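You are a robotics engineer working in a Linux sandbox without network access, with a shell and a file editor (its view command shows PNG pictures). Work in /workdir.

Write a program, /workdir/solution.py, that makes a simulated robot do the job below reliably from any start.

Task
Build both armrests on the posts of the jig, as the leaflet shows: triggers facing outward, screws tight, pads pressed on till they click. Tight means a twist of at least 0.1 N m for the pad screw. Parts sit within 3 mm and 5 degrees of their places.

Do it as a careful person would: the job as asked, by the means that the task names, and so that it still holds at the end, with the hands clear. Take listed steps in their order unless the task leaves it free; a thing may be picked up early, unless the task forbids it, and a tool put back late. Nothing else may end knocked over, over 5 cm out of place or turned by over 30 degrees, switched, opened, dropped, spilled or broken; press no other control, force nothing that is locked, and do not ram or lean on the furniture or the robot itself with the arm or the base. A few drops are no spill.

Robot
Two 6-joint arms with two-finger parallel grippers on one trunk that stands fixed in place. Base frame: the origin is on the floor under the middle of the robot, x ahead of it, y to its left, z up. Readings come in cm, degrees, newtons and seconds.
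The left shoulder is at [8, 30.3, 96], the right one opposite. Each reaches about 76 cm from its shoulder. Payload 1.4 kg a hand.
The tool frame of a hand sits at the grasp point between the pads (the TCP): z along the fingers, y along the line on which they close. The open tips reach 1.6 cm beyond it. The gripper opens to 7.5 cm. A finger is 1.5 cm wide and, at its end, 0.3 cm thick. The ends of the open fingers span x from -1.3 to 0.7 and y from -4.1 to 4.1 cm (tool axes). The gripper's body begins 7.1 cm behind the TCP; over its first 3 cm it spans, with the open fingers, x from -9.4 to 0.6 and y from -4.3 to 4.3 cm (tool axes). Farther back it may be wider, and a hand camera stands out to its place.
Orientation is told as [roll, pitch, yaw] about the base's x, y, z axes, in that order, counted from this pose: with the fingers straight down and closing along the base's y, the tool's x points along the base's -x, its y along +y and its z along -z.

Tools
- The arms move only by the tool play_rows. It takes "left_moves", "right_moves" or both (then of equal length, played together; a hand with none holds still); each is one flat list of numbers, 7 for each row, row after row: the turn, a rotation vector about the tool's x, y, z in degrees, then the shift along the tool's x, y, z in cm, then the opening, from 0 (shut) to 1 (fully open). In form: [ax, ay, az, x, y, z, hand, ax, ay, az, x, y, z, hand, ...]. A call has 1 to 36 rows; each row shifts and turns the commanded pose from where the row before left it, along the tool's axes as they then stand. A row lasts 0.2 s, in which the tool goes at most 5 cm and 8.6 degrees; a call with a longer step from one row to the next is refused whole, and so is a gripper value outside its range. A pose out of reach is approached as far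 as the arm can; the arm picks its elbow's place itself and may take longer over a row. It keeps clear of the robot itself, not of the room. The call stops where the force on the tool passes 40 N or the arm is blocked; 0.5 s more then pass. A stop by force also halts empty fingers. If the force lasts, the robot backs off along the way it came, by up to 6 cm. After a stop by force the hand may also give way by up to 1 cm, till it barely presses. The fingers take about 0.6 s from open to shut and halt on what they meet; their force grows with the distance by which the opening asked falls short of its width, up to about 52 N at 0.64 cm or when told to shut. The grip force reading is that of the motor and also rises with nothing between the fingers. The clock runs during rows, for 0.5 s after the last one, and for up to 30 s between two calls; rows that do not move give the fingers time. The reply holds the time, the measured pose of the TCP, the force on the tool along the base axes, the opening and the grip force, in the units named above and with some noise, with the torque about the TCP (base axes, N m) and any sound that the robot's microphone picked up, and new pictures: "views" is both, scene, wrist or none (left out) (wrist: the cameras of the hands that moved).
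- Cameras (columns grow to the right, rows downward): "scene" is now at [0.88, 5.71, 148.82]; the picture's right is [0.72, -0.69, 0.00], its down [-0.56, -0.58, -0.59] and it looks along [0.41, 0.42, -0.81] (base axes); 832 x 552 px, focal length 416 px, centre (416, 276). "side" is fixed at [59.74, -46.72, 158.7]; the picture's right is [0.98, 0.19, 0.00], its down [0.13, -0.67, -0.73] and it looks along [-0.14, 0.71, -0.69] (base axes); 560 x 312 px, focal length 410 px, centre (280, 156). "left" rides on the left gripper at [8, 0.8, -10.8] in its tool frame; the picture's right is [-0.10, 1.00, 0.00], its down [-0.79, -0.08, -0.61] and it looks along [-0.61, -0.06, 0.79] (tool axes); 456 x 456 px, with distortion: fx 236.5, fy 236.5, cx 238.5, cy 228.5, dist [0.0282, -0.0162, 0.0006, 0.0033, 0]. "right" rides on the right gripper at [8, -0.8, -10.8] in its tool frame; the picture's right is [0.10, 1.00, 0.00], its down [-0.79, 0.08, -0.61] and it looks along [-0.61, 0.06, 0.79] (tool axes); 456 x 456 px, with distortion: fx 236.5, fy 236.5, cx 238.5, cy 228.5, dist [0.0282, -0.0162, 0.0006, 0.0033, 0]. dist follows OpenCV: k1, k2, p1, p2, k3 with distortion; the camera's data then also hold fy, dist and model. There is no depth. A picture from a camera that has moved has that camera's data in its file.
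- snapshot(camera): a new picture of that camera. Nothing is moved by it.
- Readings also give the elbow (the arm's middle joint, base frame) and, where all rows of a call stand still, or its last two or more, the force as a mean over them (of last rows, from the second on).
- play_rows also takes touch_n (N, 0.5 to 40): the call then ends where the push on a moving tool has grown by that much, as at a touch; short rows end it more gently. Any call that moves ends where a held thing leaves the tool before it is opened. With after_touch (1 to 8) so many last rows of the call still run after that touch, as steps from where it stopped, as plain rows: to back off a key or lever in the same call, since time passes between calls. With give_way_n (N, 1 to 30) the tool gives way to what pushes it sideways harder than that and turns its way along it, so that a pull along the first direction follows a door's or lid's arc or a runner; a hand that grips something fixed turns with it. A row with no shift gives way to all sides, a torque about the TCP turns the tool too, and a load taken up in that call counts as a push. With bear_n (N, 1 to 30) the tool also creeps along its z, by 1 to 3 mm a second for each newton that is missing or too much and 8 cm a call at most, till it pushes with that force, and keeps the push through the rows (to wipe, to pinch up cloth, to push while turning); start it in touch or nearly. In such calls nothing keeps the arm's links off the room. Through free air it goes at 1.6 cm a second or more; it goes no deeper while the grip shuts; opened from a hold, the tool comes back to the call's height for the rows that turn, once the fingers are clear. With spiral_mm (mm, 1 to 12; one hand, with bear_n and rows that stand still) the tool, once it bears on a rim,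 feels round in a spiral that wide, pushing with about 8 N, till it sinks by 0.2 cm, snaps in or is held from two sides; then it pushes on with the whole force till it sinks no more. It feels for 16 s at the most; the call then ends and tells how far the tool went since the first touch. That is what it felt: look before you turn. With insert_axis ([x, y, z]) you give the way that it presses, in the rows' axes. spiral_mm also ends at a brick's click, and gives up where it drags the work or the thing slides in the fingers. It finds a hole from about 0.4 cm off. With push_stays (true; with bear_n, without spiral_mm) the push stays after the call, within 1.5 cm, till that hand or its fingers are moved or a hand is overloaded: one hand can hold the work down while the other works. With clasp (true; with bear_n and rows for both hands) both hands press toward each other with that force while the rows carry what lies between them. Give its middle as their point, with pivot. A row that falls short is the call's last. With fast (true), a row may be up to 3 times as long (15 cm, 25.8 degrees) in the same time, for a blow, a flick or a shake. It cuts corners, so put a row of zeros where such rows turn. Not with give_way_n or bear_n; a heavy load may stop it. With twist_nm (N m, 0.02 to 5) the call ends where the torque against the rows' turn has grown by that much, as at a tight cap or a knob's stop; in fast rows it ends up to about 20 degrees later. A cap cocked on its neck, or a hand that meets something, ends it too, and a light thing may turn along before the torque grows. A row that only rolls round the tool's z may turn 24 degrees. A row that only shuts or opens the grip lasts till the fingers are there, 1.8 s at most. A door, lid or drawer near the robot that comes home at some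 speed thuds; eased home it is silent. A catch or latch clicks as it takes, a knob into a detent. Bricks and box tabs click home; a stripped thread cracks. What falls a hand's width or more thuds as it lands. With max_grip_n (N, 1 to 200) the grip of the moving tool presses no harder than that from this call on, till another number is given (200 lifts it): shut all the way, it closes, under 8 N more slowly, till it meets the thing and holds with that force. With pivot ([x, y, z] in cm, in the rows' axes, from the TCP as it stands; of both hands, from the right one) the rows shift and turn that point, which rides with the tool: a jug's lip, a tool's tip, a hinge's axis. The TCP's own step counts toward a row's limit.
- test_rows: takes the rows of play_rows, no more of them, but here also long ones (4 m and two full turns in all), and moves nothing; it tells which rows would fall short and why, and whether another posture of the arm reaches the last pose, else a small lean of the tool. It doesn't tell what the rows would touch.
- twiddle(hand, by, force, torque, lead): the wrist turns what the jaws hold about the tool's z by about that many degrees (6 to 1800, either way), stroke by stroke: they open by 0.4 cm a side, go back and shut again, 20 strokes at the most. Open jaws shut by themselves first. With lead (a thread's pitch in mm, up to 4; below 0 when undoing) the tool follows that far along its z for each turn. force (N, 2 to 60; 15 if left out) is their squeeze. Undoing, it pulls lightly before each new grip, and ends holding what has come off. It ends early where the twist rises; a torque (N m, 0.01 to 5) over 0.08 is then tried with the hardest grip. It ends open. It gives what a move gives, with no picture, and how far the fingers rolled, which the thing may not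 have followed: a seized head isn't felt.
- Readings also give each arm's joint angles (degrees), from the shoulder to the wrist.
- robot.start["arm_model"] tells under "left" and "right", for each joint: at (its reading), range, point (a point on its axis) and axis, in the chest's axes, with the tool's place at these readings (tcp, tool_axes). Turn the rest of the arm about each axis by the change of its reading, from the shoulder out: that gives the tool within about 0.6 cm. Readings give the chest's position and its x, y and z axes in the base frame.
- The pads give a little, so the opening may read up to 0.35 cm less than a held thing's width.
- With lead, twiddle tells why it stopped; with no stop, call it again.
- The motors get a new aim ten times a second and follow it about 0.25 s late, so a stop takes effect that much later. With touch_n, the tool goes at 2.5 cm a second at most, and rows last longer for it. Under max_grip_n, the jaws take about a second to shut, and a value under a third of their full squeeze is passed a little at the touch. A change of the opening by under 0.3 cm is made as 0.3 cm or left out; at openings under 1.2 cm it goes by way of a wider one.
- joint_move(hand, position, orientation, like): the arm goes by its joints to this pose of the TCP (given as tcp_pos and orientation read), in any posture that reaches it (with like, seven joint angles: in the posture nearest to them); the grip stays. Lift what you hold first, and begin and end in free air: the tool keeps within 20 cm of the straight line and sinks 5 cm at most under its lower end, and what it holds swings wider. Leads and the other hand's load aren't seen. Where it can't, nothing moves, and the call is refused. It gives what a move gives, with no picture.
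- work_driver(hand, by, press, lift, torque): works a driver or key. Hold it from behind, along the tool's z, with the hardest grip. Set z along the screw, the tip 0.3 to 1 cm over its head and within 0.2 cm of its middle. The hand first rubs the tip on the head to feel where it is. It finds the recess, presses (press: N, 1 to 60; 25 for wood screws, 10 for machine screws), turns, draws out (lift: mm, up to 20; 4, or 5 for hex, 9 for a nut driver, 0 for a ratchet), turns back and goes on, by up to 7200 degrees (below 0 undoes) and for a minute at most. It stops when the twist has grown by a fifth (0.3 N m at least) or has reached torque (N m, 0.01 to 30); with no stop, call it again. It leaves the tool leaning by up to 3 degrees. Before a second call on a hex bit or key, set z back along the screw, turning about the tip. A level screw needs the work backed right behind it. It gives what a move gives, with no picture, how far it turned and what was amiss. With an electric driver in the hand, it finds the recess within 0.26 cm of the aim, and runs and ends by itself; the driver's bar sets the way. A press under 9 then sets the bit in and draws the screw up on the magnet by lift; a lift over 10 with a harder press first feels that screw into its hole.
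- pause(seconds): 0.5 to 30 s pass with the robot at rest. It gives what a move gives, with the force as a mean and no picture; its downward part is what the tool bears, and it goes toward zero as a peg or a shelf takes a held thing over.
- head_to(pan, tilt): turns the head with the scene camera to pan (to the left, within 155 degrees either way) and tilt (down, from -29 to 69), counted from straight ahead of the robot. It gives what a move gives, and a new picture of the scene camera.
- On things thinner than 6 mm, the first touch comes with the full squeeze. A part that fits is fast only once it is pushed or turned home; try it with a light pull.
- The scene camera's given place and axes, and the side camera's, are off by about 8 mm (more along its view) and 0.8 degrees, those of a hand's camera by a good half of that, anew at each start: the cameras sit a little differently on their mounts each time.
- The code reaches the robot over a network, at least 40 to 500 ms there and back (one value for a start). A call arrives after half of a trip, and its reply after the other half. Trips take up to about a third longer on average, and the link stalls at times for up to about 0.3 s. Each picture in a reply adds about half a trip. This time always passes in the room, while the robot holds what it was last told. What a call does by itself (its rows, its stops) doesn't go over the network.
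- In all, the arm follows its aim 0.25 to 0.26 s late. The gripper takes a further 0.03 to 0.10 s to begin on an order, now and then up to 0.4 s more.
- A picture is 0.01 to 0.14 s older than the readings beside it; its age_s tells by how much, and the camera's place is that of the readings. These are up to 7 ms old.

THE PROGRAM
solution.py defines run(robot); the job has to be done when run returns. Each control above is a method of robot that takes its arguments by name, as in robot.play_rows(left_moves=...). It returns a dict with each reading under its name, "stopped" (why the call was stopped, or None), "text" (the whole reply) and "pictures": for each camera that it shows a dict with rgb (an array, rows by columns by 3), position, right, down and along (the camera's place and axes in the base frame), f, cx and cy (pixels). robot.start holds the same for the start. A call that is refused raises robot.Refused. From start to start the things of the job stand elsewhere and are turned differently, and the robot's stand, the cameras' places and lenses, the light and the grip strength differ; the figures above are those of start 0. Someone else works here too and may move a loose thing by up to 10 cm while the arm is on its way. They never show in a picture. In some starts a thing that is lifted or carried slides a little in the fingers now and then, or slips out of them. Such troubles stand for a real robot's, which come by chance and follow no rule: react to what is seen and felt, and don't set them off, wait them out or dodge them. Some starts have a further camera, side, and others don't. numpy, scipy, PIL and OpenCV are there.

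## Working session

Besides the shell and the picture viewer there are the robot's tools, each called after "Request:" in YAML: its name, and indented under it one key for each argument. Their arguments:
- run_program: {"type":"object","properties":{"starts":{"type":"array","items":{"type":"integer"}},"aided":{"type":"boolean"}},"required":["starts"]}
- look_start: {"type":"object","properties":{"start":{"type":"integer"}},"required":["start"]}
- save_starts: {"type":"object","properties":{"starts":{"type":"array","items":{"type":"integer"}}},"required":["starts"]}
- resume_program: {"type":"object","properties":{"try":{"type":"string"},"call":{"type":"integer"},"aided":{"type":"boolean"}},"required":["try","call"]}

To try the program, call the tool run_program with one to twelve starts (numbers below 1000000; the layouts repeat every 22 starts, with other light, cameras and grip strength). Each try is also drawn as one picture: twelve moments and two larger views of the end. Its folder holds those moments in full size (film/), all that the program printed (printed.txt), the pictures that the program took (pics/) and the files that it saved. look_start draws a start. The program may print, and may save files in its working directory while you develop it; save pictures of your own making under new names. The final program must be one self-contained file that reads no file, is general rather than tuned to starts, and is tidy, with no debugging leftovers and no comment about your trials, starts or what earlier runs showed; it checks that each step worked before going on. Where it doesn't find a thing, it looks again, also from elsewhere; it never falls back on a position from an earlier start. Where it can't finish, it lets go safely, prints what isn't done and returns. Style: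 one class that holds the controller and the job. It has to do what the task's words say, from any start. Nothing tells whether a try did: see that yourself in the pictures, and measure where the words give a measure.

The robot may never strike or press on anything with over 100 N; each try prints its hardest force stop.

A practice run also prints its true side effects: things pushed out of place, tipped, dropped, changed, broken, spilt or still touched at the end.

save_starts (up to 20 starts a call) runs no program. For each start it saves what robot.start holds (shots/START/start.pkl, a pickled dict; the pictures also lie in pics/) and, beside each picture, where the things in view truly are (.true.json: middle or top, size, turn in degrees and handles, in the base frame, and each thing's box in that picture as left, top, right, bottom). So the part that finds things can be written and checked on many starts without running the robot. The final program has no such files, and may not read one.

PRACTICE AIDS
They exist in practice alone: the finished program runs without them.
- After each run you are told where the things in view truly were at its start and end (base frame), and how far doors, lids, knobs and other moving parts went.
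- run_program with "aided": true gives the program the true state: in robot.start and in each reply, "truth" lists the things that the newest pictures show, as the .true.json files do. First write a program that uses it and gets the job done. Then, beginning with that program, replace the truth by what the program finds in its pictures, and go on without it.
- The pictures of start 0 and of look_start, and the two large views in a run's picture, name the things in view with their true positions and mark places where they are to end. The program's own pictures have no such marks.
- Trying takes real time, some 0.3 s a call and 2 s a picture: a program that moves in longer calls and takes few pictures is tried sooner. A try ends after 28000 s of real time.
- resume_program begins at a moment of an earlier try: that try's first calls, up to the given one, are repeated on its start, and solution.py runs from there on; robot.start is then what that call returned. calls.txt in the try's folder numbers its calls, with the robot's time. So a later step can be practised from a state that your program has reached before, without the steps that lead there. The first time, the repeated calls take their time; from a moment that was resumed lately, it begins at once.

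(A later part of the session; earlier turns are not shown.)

```bash
cd /workdir && cat src/b1_shapes.py
```

```text
# ---------------------------------------------------------------- what the arms must keep clear of

# Boxes (x0, x1, y0, y1, z0, z1) in the frame of each kind of thing.
BOXES = {
    'jig': [(-6, 6, -12.5, 12.5, 0, 1.5), (-4, 4, -1.2, 1.2, 0, 2.7), (-2.2, 2.2, -7.9, 7.9, 0, 2),
            (-1.8, 1.8, 6.1, 7.9, 0, 9.5), (-1.8, 1.8, -7.9, -6.1, 0, 9.5), (-14, -11, -8, 8, 0, 1.55)],
    'column': [(-1.6, 1.6, -2.5, 2.5, 0, 6), (-1.9, 1.9, -4.8, 4.8, 6, 8.4)],
    'trigger': [(-2.45, 2.45, -1.2, 1.2, 0, 1.55)],
    'spring': [(-0.55, 0.55, -0.55, 0.55, 0, 1.9)],
    'plate': [(-2, 2, -7, 7, 0, 0.2), (-2, -1.75, -7, 7, 0, 1.1), (1.75, 2, -7, 7, 0, 1.1)],
    'screw': [(-0.5, 0.5, -0.5, 0.5, 0, 0.4), (-0.27, 0.27, -0.27, 0.27, -1.4, 0)],
    'pad': [(-2.8, 2.8, -10, 10, 0, 2.8)],
    'driver': [(-2.1, 2.1, -2.1, 2.1, 11.4, 22), (-3, 1.4, -1.4, 1.4, 8.6, 11.4), (-0.3, 0.3, -0.3, 0.3, 0, 8.6)],
    'holder': [(-3.3, 3.7, -13.7, 5.2, 0, 7.1), (-1.7, 1.7, -10.2, -6.8, 7.1, 19.8)],
    'block': [(-1, 1, -1, 1, -1, 1)],
}


# In the frame of the jig: where parts may lie, and the leaflet, the wall and the next bench.
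WORKING_AREA = np.array([[-48, -52], [22, 56]])
SURROUNDINGS = [(16, 40, -8, 45, 0, 28), (25, 40, -100, 100, 0, 60), (-60, 40, 58, 100, 0, 24)]
STEPS = ['column', 'trigger', 'spring', 'plate', 'screw', 'pad']
FINGERTIPS, FINGER_ENDS = [0.1, 0, 1.1], [0.1, 0, 1.5]
PAD_HEIGHT = 2.72
SEARCH = [(0, 0)] * 4 + [(r * np.cos(a), r * np.sin(a)) for r, a in zip(0.04 * np.sqrt(np.arange(3, 13)), 2.4 * np.arange(10))]
DRIVER_STOWED = shift(z=0.6)


def box_beads(boxes, spacing=1.2):
    points = []
    for box in np.reshape(boxes, (-1, 3, 2)):
        axes = [np.linspace(a, b, int(2 + (b - a) / spacing)) for a, b in box]
        grid = np.array(list(itertools.product(*axes)))
        points.append(grid[((grid == box[:, 0]) | (grid == box[:, 1])).sum(1) >= 2])
    points = np.vstack(points)
    return np.c_[points, np.zeros(len(points))]


class Trouble(Exception):
    """A step did not work."""


SCREW_LYING = shift(z=0.48) @ rot(Y, 78)

# The ways in which a part can lie on the table, the usual one first, and the turn after which it looks the same.
RESTS = {
    'column': [(np.eye(4), 180)],
    'trigger': [(np.eye(4), 180)],
    'spring': [(np.eye(4), 1)],
    'plate': [(np.eye(4), 180)],
    'screw': [(shift(x=0.4) @ SCREW_LYING, 360), (shift(z=0.44) @ rot(Y, 180), 1)],
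    'pad': [(np.eye(4), 180)],
}


def facts(count, middle, marks, entry, mouth=None, stand=0, aim=0.05, turn=1.2, weight=0, squeeze=30, distance=19, steep=0.3):
    """What is known of a kind of part.

    marks: the points that must come to their places, the leading one first
    entry, mouth, stand: heights over its seat at which it can first touch, meets its hole, and comes to rest
    aim, turn: how truly it has to be held there (cm, degrees)
    weight, squeeze: in newtons
    distance: from how far a hand's camera sees it best
    steep: the sine of the angle from above at which its seat should be watched"""
    mouth = mouth or entry
    return Record(**locals())


PARTS = {
    'column': facts(2, [0, 0, 5], [[0, 0, 0], [0, 0, 3]], 6.0, aim=0.07, weight=0.8, squeeze=200, distance=25),
    'trigger': facts(2, [0, 0, 0.7], [[-1.35, 0, 0], [-2.4, 0, 0], [0.5, 0, 0]], 1.62, aim=0.045, turn=0.8),
    'spring': facts(2, [0, 0, 0.9], [[0, 0, 0], [0, 0, 0.5]], 1.03, turn=5, squeeze=20),
    'plate': facts(2, [0, 0, 0.3], [[0, 0, 0.2], [0, 3.6, 0.2], [0, -3.6, 0.2]], 0.77, turn=0.5, weight=0.6, squeeze=40, distance=22),
    'screw': facts(4, [0, 0, -0.4], [[0, 0, -1.4], [0, 0, -0.8]], 1.4, 1.17, 0.68, turn=5, distance=18, steep=0.65),
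    'pad': facts(2, [0, 0, 1.3], [[0, 0, 0], [0, 7, 0], [0, -7, 0]], 1.1, aim=0.04, turn=0.3, weight=1.0, squeeze=40, distance=28),
    'driver': facts(1, [0, 0, 15], [[0, 0, 0], [0, 0, 4]], 6.5, 6.1, aim=0.1, turn=3, weight=4.0, squeeze=200, distance=26),
    'bit': facts(0, [0, 0, 15], [[0, 0, 0], [0, 0, 4]], 0.93, stand=0.62, aim=0.06, turn=5, steep=0.5),
    'holder': facts(0, [0, 0, 7], [[0, 0, 7]], 0),
}

# Height of each part's seat over the foot of the column (of a column: over the table), and the turns in which it fits there.
SEATS = {'column': (3.5, [0]), 'trigger': (6.85, [0]), 'spring': (7.35, range(0, 360, 30)), 'plate': (8.4, [0, 180]),
         'screw': (8.6, range(0, 360, 10)), 'bit': (8.79, range(0, 360, 10)), 'pad': (0, [0, 180])}


def holes(post):
    """The places of the far and the near screw along the top of a post's column."""
    return -3.6 * post.side, 3.6 * post.side


def grasp(pose, width, cost=0.0, release=0.0, twists=(), approach=None):
    """A tool pose in the frame of a part.

    width: what the fingers meet
    release: how far over its seat they let go of the part
    twists: turns about the upright, in degrees, with which the fingers may also close; the part then turns into line
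    approach: the tool's pose at the pick, if the part is to be let go in another"""
    return Record(pose=pose, approach=pose if approach is None else approach, width=width, opening=width + 0.9, cost=cost, release=release, twists=twists)


def screw_grasp(heading, tilt):
    head = apply(SCREW_LYING, [0, 0, 0.16])[0]
    return inv(SCREW_LYING) @ pinch(head + 0.1 * np.cos(np.radians(heading)) * np.sin(np.radians(tilt)), 0, 0.06, heading, tilt)


TILTS, STEEP_TILTS, ACROSS, ALL_ROUND = np.arange(-32, 51, 4.0), np.arange(-30, 66, 5.0), (90, -90), range(-180, 180, 15)

# Grasps with which a part can be put into its seat.
GRASPS = {
    'column': [grasp(pinch(0, y, 6.3, h, t), 3.8, 0.2 * (y * h > 0)) for y in (-2, 2) for h in ACROSS for t in TILTS],
    'trigger': [grasp(pinch(0, 0, 0.6, h, t), 4.9, release=1.15) for h in ACROSS for t in TILTS],
    'spring': [grasp(pinch(0, 0, 1.1, h, t), 1.2, release=0.4) for h in ALL_ROUND[::2] for t in TILTS[::2]],
    'plate': [grasp(pinch(0, y, 0.2, h, t), 4.0, 0.3 * abs(y)) for y in (-2, 0, 2) for h in ACROSS for t in TILTS],
    'screw': [grasp(screw_grasp(h, t), 0.95, release=0.78) for h in (0, 180) for t in np.arange(-48, 43, 3.0)],
    'pad': [grasp(pinch(0, y, 0.8, h, t), 5.4, 0.3 * abs(y)) for y in (-3, 0, 3) for h in ACROSS for t in TILTS],
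    'driver': [grasp(pinch(0, 0, 11.7, 0, t), 4.2) for t in np.arange(56, 89, 2.0)],
}

# Grasps that only bring a part from an awkward place or pose to a better one on the table.
ROUGH_GRASPS = {
    'column': [grasp(pinch(0, y, 6.3, h, t), 3.8, 0.1 * abs(y), twists=(0, -15, 15, -30, 30, -40, 40))
               for y in (-3.3, -2, 2, 3.3) for h in ACROSS for t in STEEP_TILTS],
    'trigger': [grasp(pinch(x, 0, 0.3, h, t), width, twists=(0, -15, 15, -30, 30))
                for x, h, width in ((-1.35, 0, 2.4), (-1.35, 180, 2.4), (0, 90, 4.9), (0, -90, 4.9)) for t in STEEP_TILTS],
    'spring': [grasp(pinch(0, 0, 0.7, 0, t), 1.2, twists=ALL_ROUND) for t in STEEP_TILTS],
    'plate': [grasp(pinch(0, y, 0.15, h, t), 4.0, 0.08 * abs(y), twists=(0, -15, 15, -25, 25, -35, 35))
              for y in (-6, -3, 0, 3, 6) for h in ACROSS for t in STEEP_TILTS],
    'screw': [grasp(inv(RESTS['screw'][0][0]) @ pinch(0.25, 0, 0.06, 0, t), 0.95, twists=ALL_ROUND) for t in STEEP_TILTS]
             + [grasp(inv(RESTS['screw'][0][0]) @ pinch(0, 0, 0.6, 0, t - 62), 0.5, twists=ALL_ROUND,
                      approach=inv(RESTS['screw'][1][0]) @ pinch(0, 0, 0.95, 0, t)) for t in (38, 46, 54)],
    'pad': [grasp(pinch(0, y, 0.5, h, t), 5.4, 0.08 * abs(y), twists=(0, -12, 12, -22, 22))
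            for y in (-7, -5, -2.5, 0, 2.5, 5, 7) for h in ACROSS for t in STEEP_TILTS],
}


def twisted_grasps(thing):
    """The rough grasps of a thing as it lies, each with all its twists."""
    for rough in ROUGH_GRASPS[thing.kind]:
        tool = thing.pose @ rough.approach
        tips = apply(tool, FINGERTIPS)
        if abs(tool[2, 1]) < 0.1 and tool[2, 2] < -0.3:
            for twist in rough.twists:
                angle = np.radians(abs(twist))
                if thing.kind in SHINY:
                    span, cost = rough.width + 0.9 * (thing.kind == 'screw') * np.sin(angle), 0.3 * np.sin(angle)
                else:
                    span, cost = min(rough.width / np.cos(angle) + 1.6 * np.tan(angle), FULL_OPENING - 0.9), 1.4 * angle
                yield Record(**{**vars(rough), 'opening': round(span + 0.9, 1), 'cost': rough.cost + cost,
                                'approach': inv(thing.pose) @ shift(*tips) @ rot(Z, twist) @ shift(*-tips) @ tool})
```

```bash
cd /workdir && cat sim.py x16.py devb.py full.py ed.py
```

```text
# offline run of the planner alone, with ideal handling
from lay import *
import time
def parts(D):
    out=[]
    for t in D.truth:
        k=KIND.get(t['name'])
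        if k in RESTS:
            if k=='screw' and t['centre'][2]>74.5 and t['tilt']>40: continue
            b=body(k,flat(*t['centre'][:2],t['yaw'] or 0)@RESTS[k][int(k=='screw' and t['tilt']>120)][0]);b.loose=b.sure=True;b.score=1;out.append(b)
    return out
class Sim(Dev):
    def note(s,*a,**k):
        if a[0]=='MOVE': s.story.append('%s%s%s%.1f'%(a[1][:2],a[3][0].upper(),'=' if a[5] else '~' if a[6] else '>',a[4]))
        if a[0]=='GATHER': s.story.append('G')
    def look_at(s,t): return None,t
    def rider(s,*a): return 0
    def survey(s): pass
    def locate(s,*a,**k): return True
    def pick(s,arm,t,g): s.now=t;s.picked.append((t.kind,arm.name,t.pose.copy(),g))
    def put_down(s,arm,pose): s.now.pose=pose
    def insert(s,arm,seat,rel):
        t=s.now;t.pose=t.usual=seat.host.pose@shift(z=seat.part.stand)@seat.offset;t.loose=False;seat.post.parts[seat.name]=t
def setup(s,jitter=0,seed=0):
    D=scene(s);D.__class__=Sim;D.things+=parts(D);D.story=[];D.picked=[]
    D.posts=[Record(side=side,parts={},plan={},driven={},tight=set()) for side in (1,-1)]
    for post,kind in itertools.product(D.posts,('column','plate')):
        seat=D.seats(kind,post)[0];post.plan[kind]=body(kind,seat.host.pose@seat.offset)
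    return D
def play(D):
    for kind in STEPS:
        n=0
        while D.open_seats(kind):
            if not D.loose(kind):
                seat=D.open_seats(kind)[0];t=body(kind,seat.host.pose@seat.offset);seat.post.parts[seat.name]=t;D.things.append(t);D.story.append('('+kind[:2]+')');continue
            try: D.mount(kind)
            except Trouble as e:
                t=max(D.loose(kind),key=lambda t:t.tries);D.story.append('!!%s %s'%(e,fmt(t.pose[:2,3])));n+=1
                if t.tries>2 or n>3: D.forget(t)
if __name__=='__main__':
    for s in map(int,sys.argv[1:]):
        t0=time.time();D=setup(s);play(D);print(s,*D.story,'[%.0fs]'%(time.time()-t0),flush=True)
from devb import *
class X(Dev):
    def tr(s,seat):
        T=s.call('snapshot',camera='left')['truth']+s.call('snapshot',camera='right')['truth'];h=seat.host.pose[:3,3]
        C=min([t for t in T if t['name']=='arm column' and t['centre'][2]>81],key=lambda t:norm(np.array(t['centre'][:2])-h[:2]));f=lambda t:apply(rot(Z,-C['yaw']),np.array(t['centre'])-C['centre'])
        S=[t for t in T if t['name']=='pad screw' and norm(f(t)[:2]-[0,seat.name])<2 and t['centre'][2]>85];P=[t for t in T if t['name']=='pad plate' and norm(f(t)[:2])<2]
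        return '%s t%d plate %s %d'%(fmt(f(S[0])-[0,seat.name,4]),S[0]['tilt'],fmt(f(P[0])[:2]),(P[0]['yaw']-C['yaw']+90)%180-90) if S and P else '?'
    def enter(s,arm,seat,release=None):
        part=seat.part;s.approach(arm,seat)
        r=unit((inv(seat.host.pose)@s.tool(arm))[:2,2]);l=np.array([-r[1],r[0]]);s.note('X radial',r)
        for rad,lat,depth,R in json.load(open('/workdir/x16.json')):
            aside=rad*r+lat*l
            s.hover(arm,seat,part.mouth,aside,0.7+part.entry-part.mouth,0.12+part.entry-part.mouth,2)
            height=s.miss(arm,seat)[2];s.probe(arm,s.tip(arm),height-part.mouth+0.33,height-part.entry-0.1)
            a=s.miss(arm,seat);t0=s.tr(seat)
            k=np.arange(25);rr=R*np.minimum(k/16,(24-k)/4).clip(0,1)
            spots=np.c_[aside[0]+rr*np.cos(k*np.pi/4),aside[1]+rr*np.sin(k*np.pi/4),np.full(25,a[2]-.1)]
            s.scrub(arm,s.tip(arm),apply(seat.host.pose,spots+apply(seat.offset,[0,0,-1.4])),depth)
            s.note('X',rad,lat,depth,R,'probed',a,t0,'| scrubbed',s.miss(arm,seat),s.tr(seat))
            s.hoist(arm,s.tip(arm),part.entry+0.45-s.miss(arm,seat)[2])
        raise Halt
def run(robot):
    D=X(robot,json.load(open('/workdir/resume.json')))
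    try: D.build()
    except Halt: pass
    except Exception: D.note('FAILED',traceback.format_exc()[-700:])
    finally: D.save()
import pickle,sys,glob,os,traceback,time
SRC=''.join(open(f).read() for f in sorted(glob.glob('/workdir/src/*.py')))
open('/tmp/SRC.py','w').write(SRC)
exec(compile(SRC,'/tmp/SRC.py','exec'))
np.set_printoptions(precision=2,suppress=True,linewidth=220)
KIND={'arm column':'column','height trigger':'trigger','trigger spring':'spring','pad plate':'plate','pad screw':'screw','arm pad':'pad','electric cross screwdriver':'driver'}
def overlay(view,items,others=None,box=None,sc=2,gam=.75):
    rgb=np.clip(view.rgb,0,255)
    if box is None: box=(0,0,rgb.shape[1],rgb.shape[0])
    x0,y0,x1,y1=box
    im=cv2.warpAffine(rgb,np.array([[sc,0,-x0*sc],[0,sc,-y0*sc]],float),(int((x1-x0)*sc),int((y1-y0)*sc)),flags=cv2.INTER_CUBIC)
    im=(255*(np.clip(im[...,::-1],0,255)/255.)**gam).astype(np.uint8).copy()
    for it in items:
        p,n,uv,_=outline_points(view,it,items if others is None else others)
        for u,nn in zip((uv-[x0,y0])*sc,n): cv2.circle(im,tuple(int(x) for x in np.round(u*16)),10,(255,255,0),-1,cv2.LINE_AA,4)
    return im
def around(view,p,half): 
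    u=project(view,np.array(p,float));return (u[0]-half,u[1]-half,u[0]+half,u[1]+half)
def fmt(a):
    if isinstance(a,np.ndarray): return '['+' '.join('%.2f'%x if abs(x)<10 else '%.0f'%x for x in a.ravel())+']'
    return '%.2f'%a if isinstance(a,(float,np.floating)) else str(a)
import json
class Halt(Exception): pass
class R0: start={}
class Dev(ArmrestBuilder):
    troubles=0
    def __init__(s,robot,state=None):
        s.log=[('start',{},dict(robot.start),{})];s.marks=[];s.out=open('notes.txt','w',buffering=1);s.t0=time.time()
        if state is None: s.n=0;super().__init__(robot)
        else: vars(s).update(pickle.load(open(state,'rb')));s.sounds=[];s.robot=robot;s.reply=robot.start;s.log*=s.n+1;[vars(a).setdefault('lens',make_view(pickle.load(open('/workdir/shots/14/start.pkl','rb'))['pictures'][a.name],None,[])) for a in s.arms.values()];[vars(a).setdefault('friction',np.ones(6)) for a in s.arms.values()];[vars(p).setdefault('driven',{}) for p in s.posts];vars(s).setdefault('last_seen',np.zeros(3))
    def checkpoint(s,tag):
        if s.counted and not os.path.exists('state_inventory.pkl') and tag!='inventory': s.checkpoint('inventory')
        if not os.path.exists('state_setup.pkl') and tag!='setup': s.checkpoint('setup')
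        s.when=s.reply['time_s'];s.truths(tag)
        pickle.dump({k:v for k,v in vars(s).items() if k not in('robot','log','marks','out','t0','reply','troubles')},open('state_%s.pkl'%tag,'wb'));s.note('CHECKPOINT',tag,'t=%.0f real=%.0f'%(s.reply['time_s'],time.time()-s.t0))
    def note(s,*a,pictures=()):
        print(s.n,*map(fmt,a),file=s.out);s.troubles+=a[0]=='TROUBLE'
        for k,(v,items) in enumerate(pictures):
            it=[i for i in items if i.kind not in('jig','finger')][-1] if any(i.kind not in('jig','finger') for i in items) else items[0]
            c=apply(world(it),PARTS[it.kind].marks[0] if it.kind in PARTS else [0,0,0]);half=dict(pad=170,plate=130,column=130,driver=90,trigger=70).get(it.kind,48)
            cv2.imwrite('o%03d_%s_%d.jpg'%(s.n,a[0].split()[0],k),overlay(v,items,box=around(v,c,half),sc=230/half,gam=.7),[1,92])
    def call(s,control,**k):
        if s.robot is not R0:
            lim=json.load(open('/workdir/dev.json'))
            if time.time()-s.t0>lim['real'] or s.troubles>lim['troubles']: raise Halt('dev limit')
        d=super().call(control,**k);s.n+=1
        s.log.append((control,k,dict(d),{h:dict(q=s.joints(a),aim=a.aim.copy(),read=a.read.copy(),slack=a.slack.copy(),width=a.width,mount=a.mount,held=a.held and a.held.kind,grip=a.grip,base=a.base,offset=a.offset) for h,a in s.arms.items()}))
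        if d.get('truth') and d.get('pictures'): s.seen_truth={(t['name'],tuple(t['centre'])):t for t in d['truth'] if t['name'] in KIND}
        extra=[l for l in d['text'].split('\n') if 'sound' in l.lower() or 'click' in l.lower() or 'heard' in l.lower()]
        if d.get('stopped') or extra: s.note('!! stopped',d.get('stopped'),extra)
        return d
    def play(s,arm,aims,**k):
        d=super().play(arm,aims,**k);s.log[-1][3][arm.name]['aim']=arm.aim.copy();return d
    def truths(s,tag):
        T=[t for t in getattr(s,'seen_truth',{}).values()]
        s.note('  truth',' '.join('%s(%.1f %.1f %.1f y%s t%s)'%(KIND[t['name']][:3],*t['centre'],t.get('yaw') and int(t['yaw']),t.get('tilt')) for t in T if t['centre'][2]>79.5 and KIND[t['name']]!='driver' or t.get('tilt',0)>4 and KIND[t['name']]!='screw'))
    def mark(s,*tag): s.marks.append((len(s.log)-1,*tag))
    def save(s): pickle.dump(s.log,open('log.pkl','wb'));s.note('END t=%.0f real=%.0f cpu=%.0f'%(s.reply['time_s'],time.time()-s.t0,time.process_time()))
    def tell(s,kind,near,cam='scene'):
        d=s.call('snapshot',camera=cam)
        T=[t for t in d.get('truth',[]) if KIND.get(t['name'])==kind and norm(np.array(t['centre'][:2])-near[:2])<9]
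        s.note('TRUTH',kind,[(t['centre'],t.get('yaw'),t.get('tilt'),{k:v for k,v in t.items() if k not in('name','centre','size','yaw','tilt','foot_top_z')}) for t in T]);return T
from devb import *
import json
def run(robot):
    state=None
    if robot.start['time_s']>1:
        state=json.load(open('/workdir/resume.json'))
        if isinstance(state,list): state=min(state,key=lambda f:abs(pickle.load(open(f,'rb')).get('when',0)-robot.start['time_s']))
    D=Dev(robot,state)
    try: D.build();D.note('DONE' if not D.to_do() else 'GAVEUP')
    except Halt: D.note('HALTED')
    except Exception: D.note('FAILED',traceback.format_exc()[-700:])
    finally: D.save()
def sub(p,a,b):
    p='/workdir/src/'+p;s=open(p).read();assert a in s,(p,a);open(p,'w').write(s.replace(a,b))
def between(p,a,b,new):
    p='/workdir/src/'+p;s=open(p).read();i=s.index(a);j=s.index(b,i) if b else len(s);open(p,'w').write(s[:i]+new+s[j:])
```

```bash
cd /workdir && cat src/a_geo.py
```

```text
import itertools
from functools import partial

import cv2
import numpy as np
from scipy.ndimage import median_filter
from scipy.optimize import least_squares
from scipy.spatial import ConvexHull
from scipy.spatial.transform import Rotation


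class Record:
    """Named values; two records are equal only if they are the same one."""

    def __init__(self, **values):
        vars(self).update(values)


# ---------------------------------------------------------------- poses (cm, degrees, 4 x 4 matrices)

X, Y, Z = range(3)
TABLE = 74.0


def rot(axis, degrees):
    a = np.radians(np.asarray(degrees, float))
    pose = np.zeros(a.shape + (4, 4)) + np.eye(4)
    i, j = (axis + 1) % 3, (axis + 2) % 3
    pose[..., i, i] = pose[..., j, j] = np.cos(a)
    pose[..., j, i], pose[..., i, j] = np.sin(a), -np.sin(a)
    return pose


def shift(x=0.0, y=0.0, z=0.0):
    p = np.stack(np.broadcast_arrays(x, y, z), -1)
    pose = np.zeros(p.shape[:-1] + (4, 4)) + np.eye(4)
    pose[..., :3, 3] = p
    return pose


def flat(x, y, yaw, z=TABLE):
    return shift(x, y, z) @ rot(Z, yaw)


def inv(pose):
    return np.linalg.inv(pose)


def apply(pose, points):
    points = np.asarray(points, float)
    if points.ndim == 1:
        return pose[..., :3, :3] @ points + pose[..., :3, 3]
    return points @ np.swapaxes(pose[..., :3, :3], -1, -2) + pose[..., None, :3, 3]


def from_step(step):
    """The pose of six numbers: a shift and a rotation vector."""
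    pose = shift(*step[:3])
    pose[:3, :3] = cv2.Rodrigues(np.radians(step[3:]))[0]
    return pose


def to_step(pose):
    return np.concatenate([pose[..., :3, 3], Rotation.from_matrix(pose[..., :3, :3]).as_rotvec(degrees=True)], -1)


def yaw_of(pose):
    return np.degrees(np.arctan2(pose[..., 1, 0], pose[..., 0, 0]))


def norm(v):
    return np.linalg.norm(v, axis=-1)


def first(entry):
    return entry[0]


def unit(v):
    return v / (norm(v)[..., None] + 1e-12)


# ---------------------------------------------------------------- the arms

SIDES = {'left': 1, 'right': -1}
LIMITS = np.array([[-140, 165], [-85, 115], [16, 172], [-85, 85], [5, 175], [-115, 115]], float)
FINGERS_DOWN = np.diag([-1.0, 1.0, -1.0, 1.0])
FULL_OPENING = 7.5
STIFFNESS = np.radians([80, 80, 80, 10, 10, 10])
PARKED = np.array([-115, 12, 72, 62, 90, 0.0])
BACKLASH = np.array([0.14, 0.02, 0, 0, 0.01, 0.05])
SHOULDER_SAG = np.array([0, 0, -0.15, 0, -0.55, 0])
VIEW_NOISE = [0.06, 0.06, 0.06, 0.14, 0.14, 0.14]
# Place of the jig, then for each arm: joint offsets, shoulder pose, camera mount, backlash of the first joint.
CALIBRATION_DOUBT = np.r_[2, 2, 1, np.tile([1.5, 0.5, 0.7, 2.7, 1.7, 2, 0.2, 0.2, 0.3, 0.4, 0.4, 0.05,
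                                            0.06, 0.04, 0.04, 0.1, 0.18, 0.1, 0.07], 2)]
HAND_DOUBT = [0.12, 0.12, 0.12, 0.25, 0.25, 0.25]
GRIP_DOUBT = [0.15, 0.06, 0.15, 2.5, 3, 2.5]
AXIAL_GRIP_DOUBT = [0.12, 0.06, 0.07, 2, 2.5, 2]
SEAT_DOUBT = [0.05, 0.05, 0.05, 0.4, 0.4, 0.4]
NUDGES = np.vstack([np.zeros(6), 0.01 * np.eye(6)])
FRICTION_PLAY = np.array([0.22, 0.1, 0.28, 0.35, 0.3, 0.3])
FRICTION_BY_REACH = np.array([0, 0.016, 0, 0, 0, 0])
WRIST = np.arange(6) > 2
TREMOR = [1.0, 0.9, 0.8, 0.65, 0.5, 0.4, 0, 0]


def link_poses(arm, q):
    """Poses of upper arm, forearm, wrist and tool for joint angles q (..., 6)."""
    side, q = arm.side, np.moveaxis(np.asarray(q, float), -1, 0)
    upper = arm.base @ rot(Z, -side * q[0]) @ shift(x=2) @ rot(Y, q[1])
    fore = upper @ shift(z=26.4) @ rot(Y, q[2])
    wrist = fore @ shift(-6, 0, 24.5) @ rot(Y, q[3])
    tool = wrist @ shift(z=7.4) @ rot(X, side * (90 - q[4])) @ rot(Z, -side * q[5]) @ shift(4.4, 0, 16.63)
    return upper, fore, wrist, tool


def forward(arm, q):
    return link_poses(arm, q)[3]


def inverse(arm, tool):
    """Joint angles for tool poses (..., 4, 4); nan where the arm is too short."""
    side, tool = arm.side, inv(arm.base) @ tool
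    wrist = apply(tool, [-4.4, 0, -16.63])
    heading = np.degrees(np.arctan2(wrist[..., 1], wrist[..., 0]))
    local = rot(Z, -heading) @ tool
    pitch = np.degrees(np.arctan2(local[..., 0, 2], local[..., 2, 2])) % 360
    lean = -np.degrees(np.arcsin(np.clip(local[..., 1, 2], -1, 1)))
    roll = yaw_of(rot(X, -lean) @ rot(Y, -pitch) @ local)
    out = np.hypot(wrist[..., 0], wrist[..., 1]) - 2 - 7.4 * np.sin(np.radians(pitch))
    up = wrist[..., 2] - 7.4 * np.cos(np.radians(pitch))
    upper, fore = 26.4, np.hypot(6, 24.5)
    cosine = (out ** 2 + up ** 2 - upper ** 2 - fore ** 2) / (2 * upper * fore)
    bend = np.arccos(np.where(abs(cosine) <= 1, cosine, np.nan))
    shoulder = np.degrees(np.arctan2(out, up) - np.arctan2(fore * np.sin(bend), upper + fore * np.cos(bend)))
    elbow = np.degrees(bend + np.arctan2(6, 24.5))
    return np.stack([-side * heading, shoulder, elbow, pitch - shoulder - elbow, 90 - side * lean, -side * roll], -1)


def joint_torques(arm, q, point, force):
    """Torques (N m) at the joints from a force at a point of the tool."""
    spots = apply(forward(arm, q + NUDGES), point)
    return (spots[1:] - spots[0]) @ force / np.radians(1)


def joint_room(q):
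    """Degrees left to the nearest joint limit or to the straight elbow; negative if out of reach."""
    room = np.minimum(q - LIMITS[:, 0], LIMITS[:, 1] - q) - [0, 0, 8, 0, 0, 0]
    return np.nan_to_num(room.min(-1), nan=-99)


def beads(a, b, count, radius):
    return np.c_[np.linspace(a, b, count), np.full(count, radius)]


def finger_beads():
    """Points on one shut finger; its thickness grows along y."""
    levels = np.r_[1.55, 1.1, np.arange(0.8, -1.4, -0.3), -1.8, -3.3, -4.5, -5.1, -6.6]
    known = [-5.1, -4.5, -3.3, -1.8, -0.9, 0, 1.55]
    backs = np.interp(levels, known, [-9.4, -7, -5, -3.3, -2.5, -1.75, -0.45])
    thick = np.interp(levels, known, [2.2, 2.0, 1.55, 1.1, 0.8, 0.55, 0.3])
    return np.vstack([beads([0.65, y, z], [back, y, z], int(2 + (0.65 - back) / 2.2), np.clip(-0.15 * (z + 1.5), 0, 0.7))
                      for z, back, t in zip(levels, backs, thick) for y in (0, t)])


FINGER = finger_beads()
GRIPPER = np.vstack([beads([x, -3.4, -7.9], [x, 3.4, -7.9], 4, 1.1) for x in (-0.3, -3, -5.8, -8.6)] + [
    beads([-4.4, 0, -11], [-4.4, 0, -17.5], 3, 3.4), beads([-8.4, -1, -10], [-8.4, 1, -10], 2, 1.5),
    beads([0, 0, -12.1], [6, 0, -12.1], 4, 1.0), beads([8.7, -0.6, -12], [8.7, 0.6, -12], 2, 1.9)])
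PALM = GRIPPER + [0, 0, 0, 0.8]
BULK = np.vstack([GRIPPER] + [beads([x, -y, z], [x, y, z], 2, 0) for x, y, z in ((0.7, 4.1, 1.6), (0.7, 6, -5.1), (-9.4, 6, -5.1))])
ARM = [beads([0, 0, 8], [0, 0, 26.4], 4, 4.8), beads([-5, 0, 4], [-6, 0, 24.5], 5, 4.6),
       np.vstack([beads([0, 0, 4], [0, 0, 7.4], 2, 4.5), beads([-4.5, 0, 7.4], [-7.4, 0, 7.4], 2, 4.2), [-3, 0, 3, 4]])]
TRUNK = [shift(4, 0, -60)] * 2, np.array([[20.7, 38, 41], [20.7, 45, 28.5]])


def hand_beads(opening):
    finger = FINGER + [0, opening / 2, 0, 0]
    return np.vstack([finger, finger * [1, -1, 1, 1], PALM])


def place_beads(pose, spheres):
    centres = apply(pose, spheres[:, :3])
    return np.concatenate([centres, np.broadcast_to(spheres[:, 3:], centres.shape[:-1] + (1,))], -1)


def altitude(tool):
    """How high the lowest part of a hand is over the table."""
    return (apply(tool, BULK[:, :3])[..., 2] - BULK[:, 3]).min(-1) - TABLE


def box_gap(spheres, frames, halves):
    """Least gap between spheres (..., n, 4) and boxes, given by inverse poses and half sizes."""
    gap = np.full(spheres.shape[:-2], 99.0)
    low, high = spheres.reshape(-1, 4).min(0), spheres.reshape(-1, 4).max(0)
    for frame, half in zip(frames, halves):
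        centre = -frame[:3, 3] @ frame[:3, :3]
        reach = half @ abs(frame[:3, :3]) + high[3] + 4
        if (centre + reach > low[:3]).all() and (centre - reach < high[:3]).all():
            d = abs(spheres[..., :3] @ frame[:3, :3].T + frame[:3, 3]) - half
            gap = np.minimum(gap, (norm(np.maximum(d, 0)) + np.minimum(d.max(-1), 0) - spheres[..., 3]).min(-1))
    return gap


def pinch(x, y, low, heading, tilt):
    """A tool pose with a level closing line, the fingertips over (x, y) and their lowest corner at low."""
    pose = rot(Z, heading) @ rot(Y, -tilt) @ FINGERS_DOWN
    middle = apply(pose, [0.1, 0, 1.1])
    lowest = apply(pose, [[0.65, 0, 1.55], [-0.45, 0, 1.55]])[:, 2].min()
    return shift(x - middle[0], y - middle[1], low - lowest) @ pose
```

```bash
cd /workdir && cat lay.py | head -40 && cat > t1.py <<'E'
from sim import *
for s in range(22):
    D=setup(s);J=inv(D.jig.pose)
    print(s,'jig',fmt(D.jig.pose[:2,3]),int(yaw_of(D.jig.pose)),'hold',fmt((J@D.holder.pose)[:2,3]),' '.join('%s(%.0f,%.0f)'%(t.kind[:2],*(J@t.pose)[:2,3]) for t in D.things if t.loose))
E
python3 t1.py; ls shots/4 shots/4/pics
```

```text
from dv import *
import json
JIGS={s:(56,-3,0) for s in range(22)};JIGS.update({0:(48.6,37.3,45),18:(48.6,37.3,45),3:(56,27,0),4:(61,2,0),6:(56,7,0),7:(56,-8,0),9:(61,-8,0),12:(61,-13,0),13:(56,7,0),14:(55.6,2,0),16:(56,7,0),20:(56,-8,0),21:(56,17,0)})
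def truth(s):
    T={}
    for f in glob.glob(f'/workdir/shots/{s}/pics/*.true.json'):
        d=json.load(open(f));L=d if isinstance(d,list) else [v for v in d.values() if isinstance(v,list)][0]
        for t in L: T[t['name'],tuple(t['centre'])]=t
    return list(T.values())
def scene(s):
    class R: start=pickle.load(open(f'/workdir/shots/{s}/start.pkl','rb'))
    D=Dev(R);T=truth(s)
    D.jig=body('jig',flat(*JIGS[s]));h=D.jig.pose@shift(14.25,-15.8)
    D.holder=body('holder',h);D.driver=body('driver',h@DRIVER_STOWED)
    D.things=[D.jig,zone(D.jig.pose,*SURROUNDINGS),D.holder,D.driver]
    for a in D.arms.values(): a.read=PARKED.copy()
    D.truth=T
    return D
def assembled(D,kinds=('column','trigger','spring','plate')):
    D.posts=[Record(side=s,parts={}) for s in (1,-1)]
    for k in kinds:
        for p in D.posts:
            s=D.seats(k,p)[0];t=body(k,s.host.pose@s.offset);p.parts[k]=t;D.things.append(t)
0 jig [49 37] 45 hold [14 -16] co(11,4) tr(-24,7) sp(1,15) pl(7,25) co(-20,-19) tr(-24,-2) sp(-20,-10) pl(-0,-22) sc(-20,11) sc(-7,-17) pa(-4,44) sc(-17,-14) sc(8,-9) pa(6,-38)
1 jig [56 -3.00] 0 hold [14 -16] co(8,16) tr(-5,19) sp(-20,-4) pl(-12,29) co(-23,-26) tr(-21,9) sp(-9,-14) pl(-3,-22) sc(8,-20) sc(-18,-13) pa(2,44) sc(-12,16) sc(-6,15) pa(-11,-39)
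2 jig [56 -3.00] 0 hold [14 -16] co(-12,20) tr(-18,2) sp(9,12) pl(2,19) co(1,-15) tr(-11,-18) sp(-24,-4) pl(-18,-19) sc(-9,1) sc(-16,11) pa(-7,42) sc(-19,-9) sc(1,-22) pa(-7,-36)
3 jig [56 27] 0 hold [14 -16] co(-25,3) tr(-17,23) sp(-15,32) pl(4,24) co(-22,-10) tr(9,-3) sp(-26,-17) pl(-13,-27) sc(-21,11) sc(-10,-10) pa(-0,35) sc(-18,17) sc(2,-16) pa(-12,-37)
4 jig [61 2.00] 0 hold [14 -16] co(-3,26) tr(-24,3) sp(-12,26) pl(-25,18) co(2,-37) tr(-14,12) sp(-24,-13) pl(-4,-27) sc(-13,-23) pa(-18,44) sc(-18,18) sc(-14,-11) pa(-14,-38)
5 jig [56 -3.00] 0 hold [14 -16] co(7,17) tr(-20,-11) sp(-4,14) pl(1,27) co(9,0) tr(-23,12) sp(-20,0) pl(-14,-23) sc(-12,20) sc(0,-24) pa(-11,43) sc(-6,-15) sc(-10,-3) pa(7,-40)
6 jig [56 7.00] 0 hold [14 -16] co(-20,17) tr(-17,28) sp(-10,10) pl(-6,26) co(2,-19) tr(-21,-4) sp(-9,5) pl(2,-27) sc(-3,23) sc(9,-1) pa(-1,42) sc(-24,-11) sc(-12,16) pa(-0,-39)
7 jig [56 -8.00] 0 hold [14 -16] co(-10,18) tr(-23,10) sp(-1,19) pl(-0,27) co(-7,-16) tr(-26,-24) sp(-11,9) pl(-2,-25) sc(-24,34) pa(-4,44) sc(-28,19) pa(-1,-37)
8 jig [56 -3.00] 0 hold [14 -16] co(6,17) tr(-17,20) sp(-9,2) pl(2,25) co(-14,-20) tr(-28,-10) sp(-26,-18) pl(-0,-23) sc(-10,19) sc(-3,19) pa(-18,33) sc(-20,13) sc(-25,0) pa(-8,-39)
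9 jig [61 -8.00] 0 hold [14 -16] co(10,8) tr(-24,12) sp(-3,20) pl(-12,27) co(-20,-16) tr(-20,1) pl(-4,-25) sc(-14,14) pa(-13,45) sc(-11,16) pa(-14,-34)
10 jig [56 -3.00] 0 hold [14 -16] co(-13,18) tr(-32,14) sp(-21,-7) pl(7,25) co(10,2) tr(-21,-28) sp(-4,-26) pl(-3,-17) sc(13,12) sc(-2,21) pa(1,42) sc(-12,28) sc(-8,-11) pa(-8,-36)
11 jig [56 -3.00] 0 hold [14 -16] co(-26,18) tr(-21,-6) sp(-12,21) pl(-1,19) co(2,-18) tr(-15,-20) sp(-10,-8) pl(-6,-30) sc(-20,-2) pa(-9,42) sc(-17,13) sc(-9,3) pa(-9,-39)
12 jig [61 -13] 0 hold [14 -16] co(-10,46) tr(-12,-14) sp(-10,-6) pl(-2,24) co(-20,-16) tr(-30,-17) pl(-5,-24) sc(-13,24) pa(-2,34) sc(-22,4) pa(-10,-38)
13 jig [56 7.00] 0 hold [14 -16] co(-23,9) tr(-11,31) sp(-3,17) pl(-14,19) co(-2,-16) tr(-15,-14) sp(-10,-18) pl(-2,-26) sc(-22,-12) pa(-2,42) sc(-9,-0) pa(-7,-36)
14 jig [56 2.00] 0 hold [14 -16] co(-1,30) tr(-13,18) sp(-24,11) pl(2,19) co(2,-18) tr(-12,-19) sp(-14,-28) pl(-1,-27) sc(11,11) sc(-12,12) pa(0,48) sc(-17,-14) pa(-16,-39)
15 jig [56 -3.00] 0 hold [14 -16] co(-3,16) tr(-27,21) sp(-18,29) pl(-5,27) co(-12,-18) tr(-24,-23) sp(-24,-18) pl(-3,-26) sc(4,-16) sc(-7,6) pa(-2,42) sc(-19,-13) pa(-15,-37)
16 jig [56 7.00] 0 hold [14 -16] co(-1,22) tr(-18,-10) sp(-23,1) pl(-18,22) co(10,-8) tr(-28,-28) sp(-10,-23) pl(-0,-28) sc(-24,-18) sc(2,-16) pa(3,32) sc(-13,-16) sc(-14,12) pa(5,-37)
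17 jig [56 -3.00] 0 hold [14 -16] co(2,22) tr(-20,10) pl(-19,28) co(4,-16) tr(-22,-27) sp(-12,-33) pl(0,-30) sc(-18,2) pa(-9,42) sc(-13,-26) sc(-9,15) pa(-18,-14)
18 jig [49 37] 45 hold [14 -16] co(8,16) tr(-13,17) sp(-9,25) pl(5,24) co(4,-15) tr(-15,-20) sp(-9,-13) pl(-0,-27) pa(1,43) sc(-22,17) sc(-20,-24) pa(-16,-38)
19 jig [56 -3.00] 0 hold [14 -16] co(-6,42) tr(-21,26) sp(-8,-4) pl(5,25) co(10,6) tr(-23,3) sp(-2,-42) pl(-8,-25) sc(-13,11) sc(1,-18) pa(9,43) sc(-20,-11) sc(-18,22) pa(-6,-34)
20 jig [56 -8.00] 0 hold [14 -16] co(2,24) tr(-9,14) sp(-20,-9) pl(-18,25) co(-21,-16) tr(-19,12) sp(-29,-14) pl(-2,-20) sc(-14,-16) sc(-32,-22) pa(-9,48) sc(-14,-12) sc(-33,-14) pa(-11,-36)
21 jig [56 17] 0 hold [14 -16] co(-24,7) tr(-15,14) sp(-5,17) pl(-7,25) co(3,-20) tr(-21,-7) sp(-6,-19) pl(-19,-34) sc(-27,19) sc(9,0) pa(-16,43) sc(8,3) sc(-9,-25) pa(5,-38)
shots/4:
pics
start.pkl

shots/4/pics:
000_left.json
000_left.png
000_left.true.json
000_right.json
000_right.png
000_right.true.json
000_scene.json
000_scene.png
000_scene.true.json
000_side.json
000_side.png
000_side.true.json
```

```bash
cd /workdir && grep -h "truly\|screw" runs/060_start26/printed.txt | head -5; python3 - <<'E'
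import pickle
L=pickle.load(open('/workdir/runs/060_start26/log.pkl','rb'))
T={}
for c,k,d,s in L:
    for t in d.get('truth') or []:
        if t['name']=='pad screw': T.setdefault((round(t['centre'][0]),round(t['centre'][1])),t)
for k,t in list(T.items())[:8]: print(t['centre'],t['yaw'],t['tilt'])
E
cat > t2.py <<'E'
from sim import *
for s in (4,14):
    D=setup(s);D.things=[t for t in D.things if not t.loose]
    print('layout',s)
    for x in (7,8,9,10,12,14):
        row=[]
        for y in (-8,-4,0,4,7,10,13,16):
            cs=[]
            for yaw in (0,45,90,180,270):
                b=body('screw',D.jig.pose@shift(x,y)@rot(Z,yaw)@RESTS['screw'][0][0]);b.loose=True
                cs.append(D.pick_costs(b,list(twisted_grasps(b))).min())
            row.append('%4.1f/%4.1f'%(min(cs),max(cs)))
        print(x,*row,flush=True)
E
time python3 t2.py
```

```text
Setback while trying to mount a screw: the screw does not go in
Setback while trying to mount a screw: no grasp brings the screw to its place
Setback while trying to mount a screw: no grasp brings the screw to its place
Setback while trying to mount a screw: no grasp brings the screw to its place
Setback while trying to mount a screw: no grasp brings the screw to its place
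[47.9, -20.2, 74.4] -49.0 78
[43.5, 20.3, 74.4] 167.0 78
[46.7, -9.3, 74.4] 114.0 78
[68.0, 8.5, 74.4] 56.0 78
[28.6, 6.1, 77.3] 23.0 77
[28.7, 29.8, 77.5] -128.0 78
[28.5, 30.0, 74.6] -128.0 78
[28.5, 21.8, 77.0] 125.0 77
layout 4
7  inf/ inf  inf/ inf  inf/ inf  inf/ inf  inf/ inf  inf/ inf  inf/ inf  0.4/ 0.7
8  inf/ inf  inf/ inf  inf/ inf  inf/ inf  inf/ inf  inf/ inf  1.8/ 4.8  0.6/ 0.8
9  inf/ inf  inf/ inf  inf/ inf  inf/ inf  8.0/ inf  2.3/ 3.4  1.1/ 1.6  0.8/ 1.1
10  inf/ inf  inf/ inf  inf/ inf  inf/ inf  inf/ inf  3.1/ 4.8  1.3/ 1.6  1.1/ 1.4
12  inf/ inf  inf/ inf  inf/ inf  inf/ inf  inf/ inf  6.2/ inf  4.6/ 5.0  3.3/ 4.8
14  inf/ inf  inf/ inf  inf/ inf  inf/ inf  inf/ inf  inf/ inf  inf/ inf  inf/ inf
layout 14
7  inf/ inf  inf/ inf  inf/ inf  inf/ inf  inf/ inf  inf/ inf  1.6/ inf  0.2/ 0.5
8  inf/ inf  inf/ inf  2.0/ 2.5  6.9/ inf  4.4/ 6.5  2.0/ 4.3  0.8/ 1.5  0.2/ 0.5
9  2.0/ 4.8  6.0/ 8.3  1.6/ 1.9  2.8/ 7.4  1.8/ 2.3  1.2/ 1.6  0.4/ 0.6  0.3/ 0.6
10  2.4/ 4.3  5.3/ 6.9  3.1/ 6.1  2.2/ 3.0  1.8/ 2.3  0.7/ 0.8  0.3/ 0.6  0.3/ 0.6
12  inf/ inf  6.9/ inf  inf/ inf  4.7/ 6.9  3.1/ 5.6  2.9/ 4.0  0.9/ 1.8  0.4/ 0.7
14  inf/ inf  inf/ inf  inf/ inf  inf/ inf  inf/ inf  inf/ inf  inf/ inf  3.8/ 4.2
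real	0m18.270s
user	0m18.121s
sys	0m0.051s
```

```bash
cd /workdir && cat sm.py; python3 sm.py 060 | cut -c1-260; ls -d runs/05[0-9]* | tr '\n' ' '
```

```text
import sys,glob,re
# compact summary of runs
for d in sorted(sum((glob.glob('runs/%s'%a) or glob.glob('runs/%s_*'%a) for a in sys.argv[1:]),[]),key=lambda d:(d[:8],int(d.split('start')[-1]))):
    out=[];L=open(d+'/notes.txt').read().split('\n');m0=0;dips=0
    for k,l in enumerate(L):
        w=l.split()
        if len(w)<2 or not w[0].isdigit(): continue
        n=w[0]
        if w[1]=='MOVE':
            m0=int(n);dips=0;arm='L' if ' left ' in l else 'R'
            if ' None ' in l: out.append('%s>%s'%(w[2][:2],'~'*(' True ' in l)))
        elif w[1] in('probed','bit','pad'): dips+=1
        elif w[1]=='INSERTED':
            sh,a,b=[float(x) for x in re.findall(r'-?[\d.]+',l.split(w[2])[1])[:3]]
            odd=sh<(0.5 if w[2]=='screw' else 0.75) or a>dict(screw=.2,pad=.2).get(w[2],.11)
            out.append('%s%s%d/%d%s'%(w[2][:2],arm,dips,int(n)-m0,'(@%s %.2f %.2f %.2f)'%(n,sh,a,b) if odd else ''));dips=0
        elif w[1]=='TIGHT': out.append('T%d'%dips);dips=0
        elif w[1]=='GATHER': out.append('G')
        elif w[1]=='NARROW': out.append('N@'+n)
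        elif w[1]=='tipped': out.append('tip@'+n)
        elif w[1]=='TROUBLE': out.append('\n   !!%s %s\n  '%(n,' '.join(w[2:])[:90]))
        elif w[1]=='!!' and w[3]!='None' : out.append('stop@%s(%s)'%(n,' '.join(w[3:])[15:70]))
        elif w[1]=='!!' and 'click' not in l: out.append('%s@%s'%(w[-1].strip("']"),n))
        elif w[1]=='CHECKPOINT' and w[2]=='inventory': out.append('inv%s'%n)
        elif w[1]=='FAILED': out.append('\n   FAILED@%s %s'%(n,' / '.join(x.strip() for x in L[k+1:] if x.strip() and not x[0].isdigit() and '^' not in x and '~' not in x)[-260:]))
        elif w[1] in('HALTED','DONE','GAVEUP'): out.append(w[1])
        elif w[1]=='END': out.append('@'+' '.join([n]+w[2:]))
    print(d[5:].replace('_start','_')+':',*out)
060_7: inv60 G sc>~ coR1/34 co> stop@133(6 (right hand): the held thing left the tool; the comma) 
   !!133 the column is not in the fingers
   coR1/30 trR3/59 tr> trL2/38 spL1/33 spR1/25 pl> tip@367 stop@386(4 (right hand): the held thing left the tool; the comma) 
   !!386 the plate is not in the fingers
   plR1/35 plR1/22 scL1/35(@485 0.69 0.21 0.71) scL2/44(@531 0.70 0.21 0.77) sc>~ sc> sc> scR1/40 scR1/36 T1 T1 T1 T1 pa> stop@844(7 (left hand): the held thing left the tool; the comman) 
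   !!844 the pad is not in the fingers
   paR1/26 snap@882 paL1/30 snap@926 DONE @929 t=2712 real=2653 cpu=262
060_12: inv36 G sp>~ co> coR1/28 co> coR1/32 trR4/67 tr> trR2/35 spR1/29 spR1/37 plR1/35 plR1/29 sc> scL1/29 sc>~ sc> scR1/33 sc> stop@564(8 (right hand): the held thing left the tool; the comma) 
   !!564 the screw is not in the fingers
   scR1/45(@613 0.71 0.23 0.66) scR1/44 T1 T1 T1 T1 pa> paR1/30 snap@899 paR1/33 stop@942(6 (right hand): the arm was blocked (hand on something ) stop@945(6 (right hand): the arm was blocked (hand on something ) stop@948(6 (right hand): the arm was blocked (h
060_14: inv38 G sc>~ stop@47(1 (left hand): the held thing left the tool; the comman) 
   !!48 the screw is not in the fingers
   coL1/28 coR1/29 trR1/33 trL1/27 spL1/28 spR1/28(@249 0.93 0.12 0.07) plL2/45 pl> tip@307 pl> tip@334 plR1/35(@382 0.95 0.12 0.04) scR1/26 scL1/27(@439 0.63 0.21 0.73) sc> 
   !!468 no grasp brings the screw to its place
   scL1/23(@494 0.73 0.25 0.65) 
   !!496 no grasp brings the screw to its place
   
   !!500 no grasp brings the screw to its place
   
   !!503 no grasp brings the screw to its place
   HALTED @503 t=1522 real=1406 cpu=222
060_15: inv42 G sc>~ coR1/44 co> coR1/38 trR1/30 trL2/47 spL5/111 spR11/234 pl> tip@603 plR1/31 plL3/49 sc>~ sc> scL1/20 sc> scR1/29 scR1/34 scR1/47 T1 T1 T1 T1 paL1/29 snap@1124 paR1/28 snap@1162 DONE @1165 t=2906 real=2985 cpu=294
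060_17: inv41 G sp> coL1/30 co>~ coR2/41 trR1/29 tr> trL1/26 spR1/32 spL1/33 pl> tip@303 plR1/30 plL2/42 sc> scR4/80 sc> sc>~ scR3/64 scR1/20(@603 0.76 0.21 0.74) sc> scL2/33 stop@686(2 (right hand): the arm was blocked; the commanded pose) stop@687(2 (right h
060_18: inv75 G sc>~ coL1/28 
   !!162 no column was found
   co>~ coL1/32 trL1/23 tr> trL3/49 
   !!312 the left arm was stopped: out of reach
   spL1/28 spL1/21 stop@378(6 (left hand): the held thing left the tool; the comman) 
   !!378 the plate is not in the fingers
   pl>~ 
   !!389 the plate is not in the fingers
   pl>~ plL1/32 plL1/38 sc> 
   !!488 the left arm was stopped: out of reach
   HALTED @488 t=1678 real=1363 cpu=174
060_19: stop@23(34 (right hand): the force on the tool passed its limit) 
   !!23 the right arm was stopped: stopped in row 34 (right hand): the force on the tool passed it
   inv112 co>~ co> coR1/29 coL1/34 tr>~ 
   !!235 the trigger is no longer where it was
   trR3/54 tr> trL1/29 spR1/28 spR4/94 plL1/24 plR1/39 scR1/20 scL1/44 sc> sc> scR1/43 scR1/41 stop@763(10 (right hand): the arm was blocked; the commanded pos) stop@764(2 (right hand): the arm was blocked; the commanded pose) 
   !!764 the right arm was stopped: stopped in row 2 (right hand): the arm was blocked; the command
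   stop@766(8 (right hand): the arm was blocked; the commanded pose) stop@767(1 (right hand): the arm was blocked; the commanded pose) 
   !!767 the right arm was stopped: stopped in row 1 (right hand): the arm was blocked; the command
   stop@768(9 (right hand): the arm was blocked; the commanded pose) stop@769(2 (right hand): the arm was blocked; the commanded pose) 
   !!769 the right arm was stopped: stopped in row 2 (right hand): the arm was blocked; the command
   HALTED @769 t=2297 real=2012 cpu=232
060_20: inv30 coR1/26 coL1/28 trR2/32 
   !!126 the trigger is no longer where it was
   
   !!146 a straight move is out of reach
   
   !!147 the trigger is not in the fingers
   trR1/50 spR1/42 spR3/79 plR1/44 plR1/39 scR1/42 sc> scR1/19(@496 0.75 0.27 0.94) sc> scL1/24 scR1/41 T1 stop@735(1 (right hand): the arm was blocked; the commanded pose) stop@738(1 (right hand): the arm was blocked; the commanded pose) T6 T1 T1 pa> paR1/30 
060_21: inv87 G sc>~ coL1/25 G sc> N@128 co> coL1/30 trL1/26 tr> trL1/30 spL1/33 spL1/37 plL1/28(@366 0.93 0.12 -0.02) plL2/45 sc> sc> scL2/56 scL12/211 
   !!877 the screw does not go in
   
   !!1053 the screw does not go in
   scL2/53(@1117 0.80 0.24 0.69) 
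   !!1119 no grasp brings the screw to its place
   
   !!1122 no grasp brings the screw to its place
   
   !!1125 no grasp brings the screw to its place
   HALTED @1125 t=2682 real=2855 cpu=333
060_26: inv57 coL2/39 co>~ coR1/32 trL1/20 tr> trR1/35 spR1/24 spL1/27 plL1/36 plR2/43 sc> sc> sc> 
   !!700 the screw does not go in
   
   !!767 no grasp brings the screw to its place
   scL1/35(@805 0.79 0.23 0.79) scL1/42(@849 0.54 0.25 0.81) scL1/32 
   !!971 no grasp brings the screw to its place
   
   !!1126 no grasp brings the screw to its place
   
   !!1204 no grasp brings the screw to its place
   HALTED @1204 t=4385 real=3607 cpu=530
runs/050_start14 runs/051_start14 runs/052_start1 runs/052_start12 runs/052_start20 runs/052_start7 runs/053_start1 runs/053_start12 runs/053_start7 runs/054_start1 runs/054_start10 runs/054_start11 runs/054_start13 runs/054_start16 runs/054_start2 runs/054_start3 runs/054_start4 runs/054_start5 runs/054_start6 runs/054_start8 runs/054_start9 runs/055_start1 runs/056_start12 runs/056_start14 runs/056_start15 runs/056_start17 runs/056_start18 runs/056_start19 runs/056_start20 runs/056_start21 runs/056_start22 runs/056_start26 runs/056_start32 runs/056_start7 runs/057_start22 runs/058_start22 runs/059_start22 
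```

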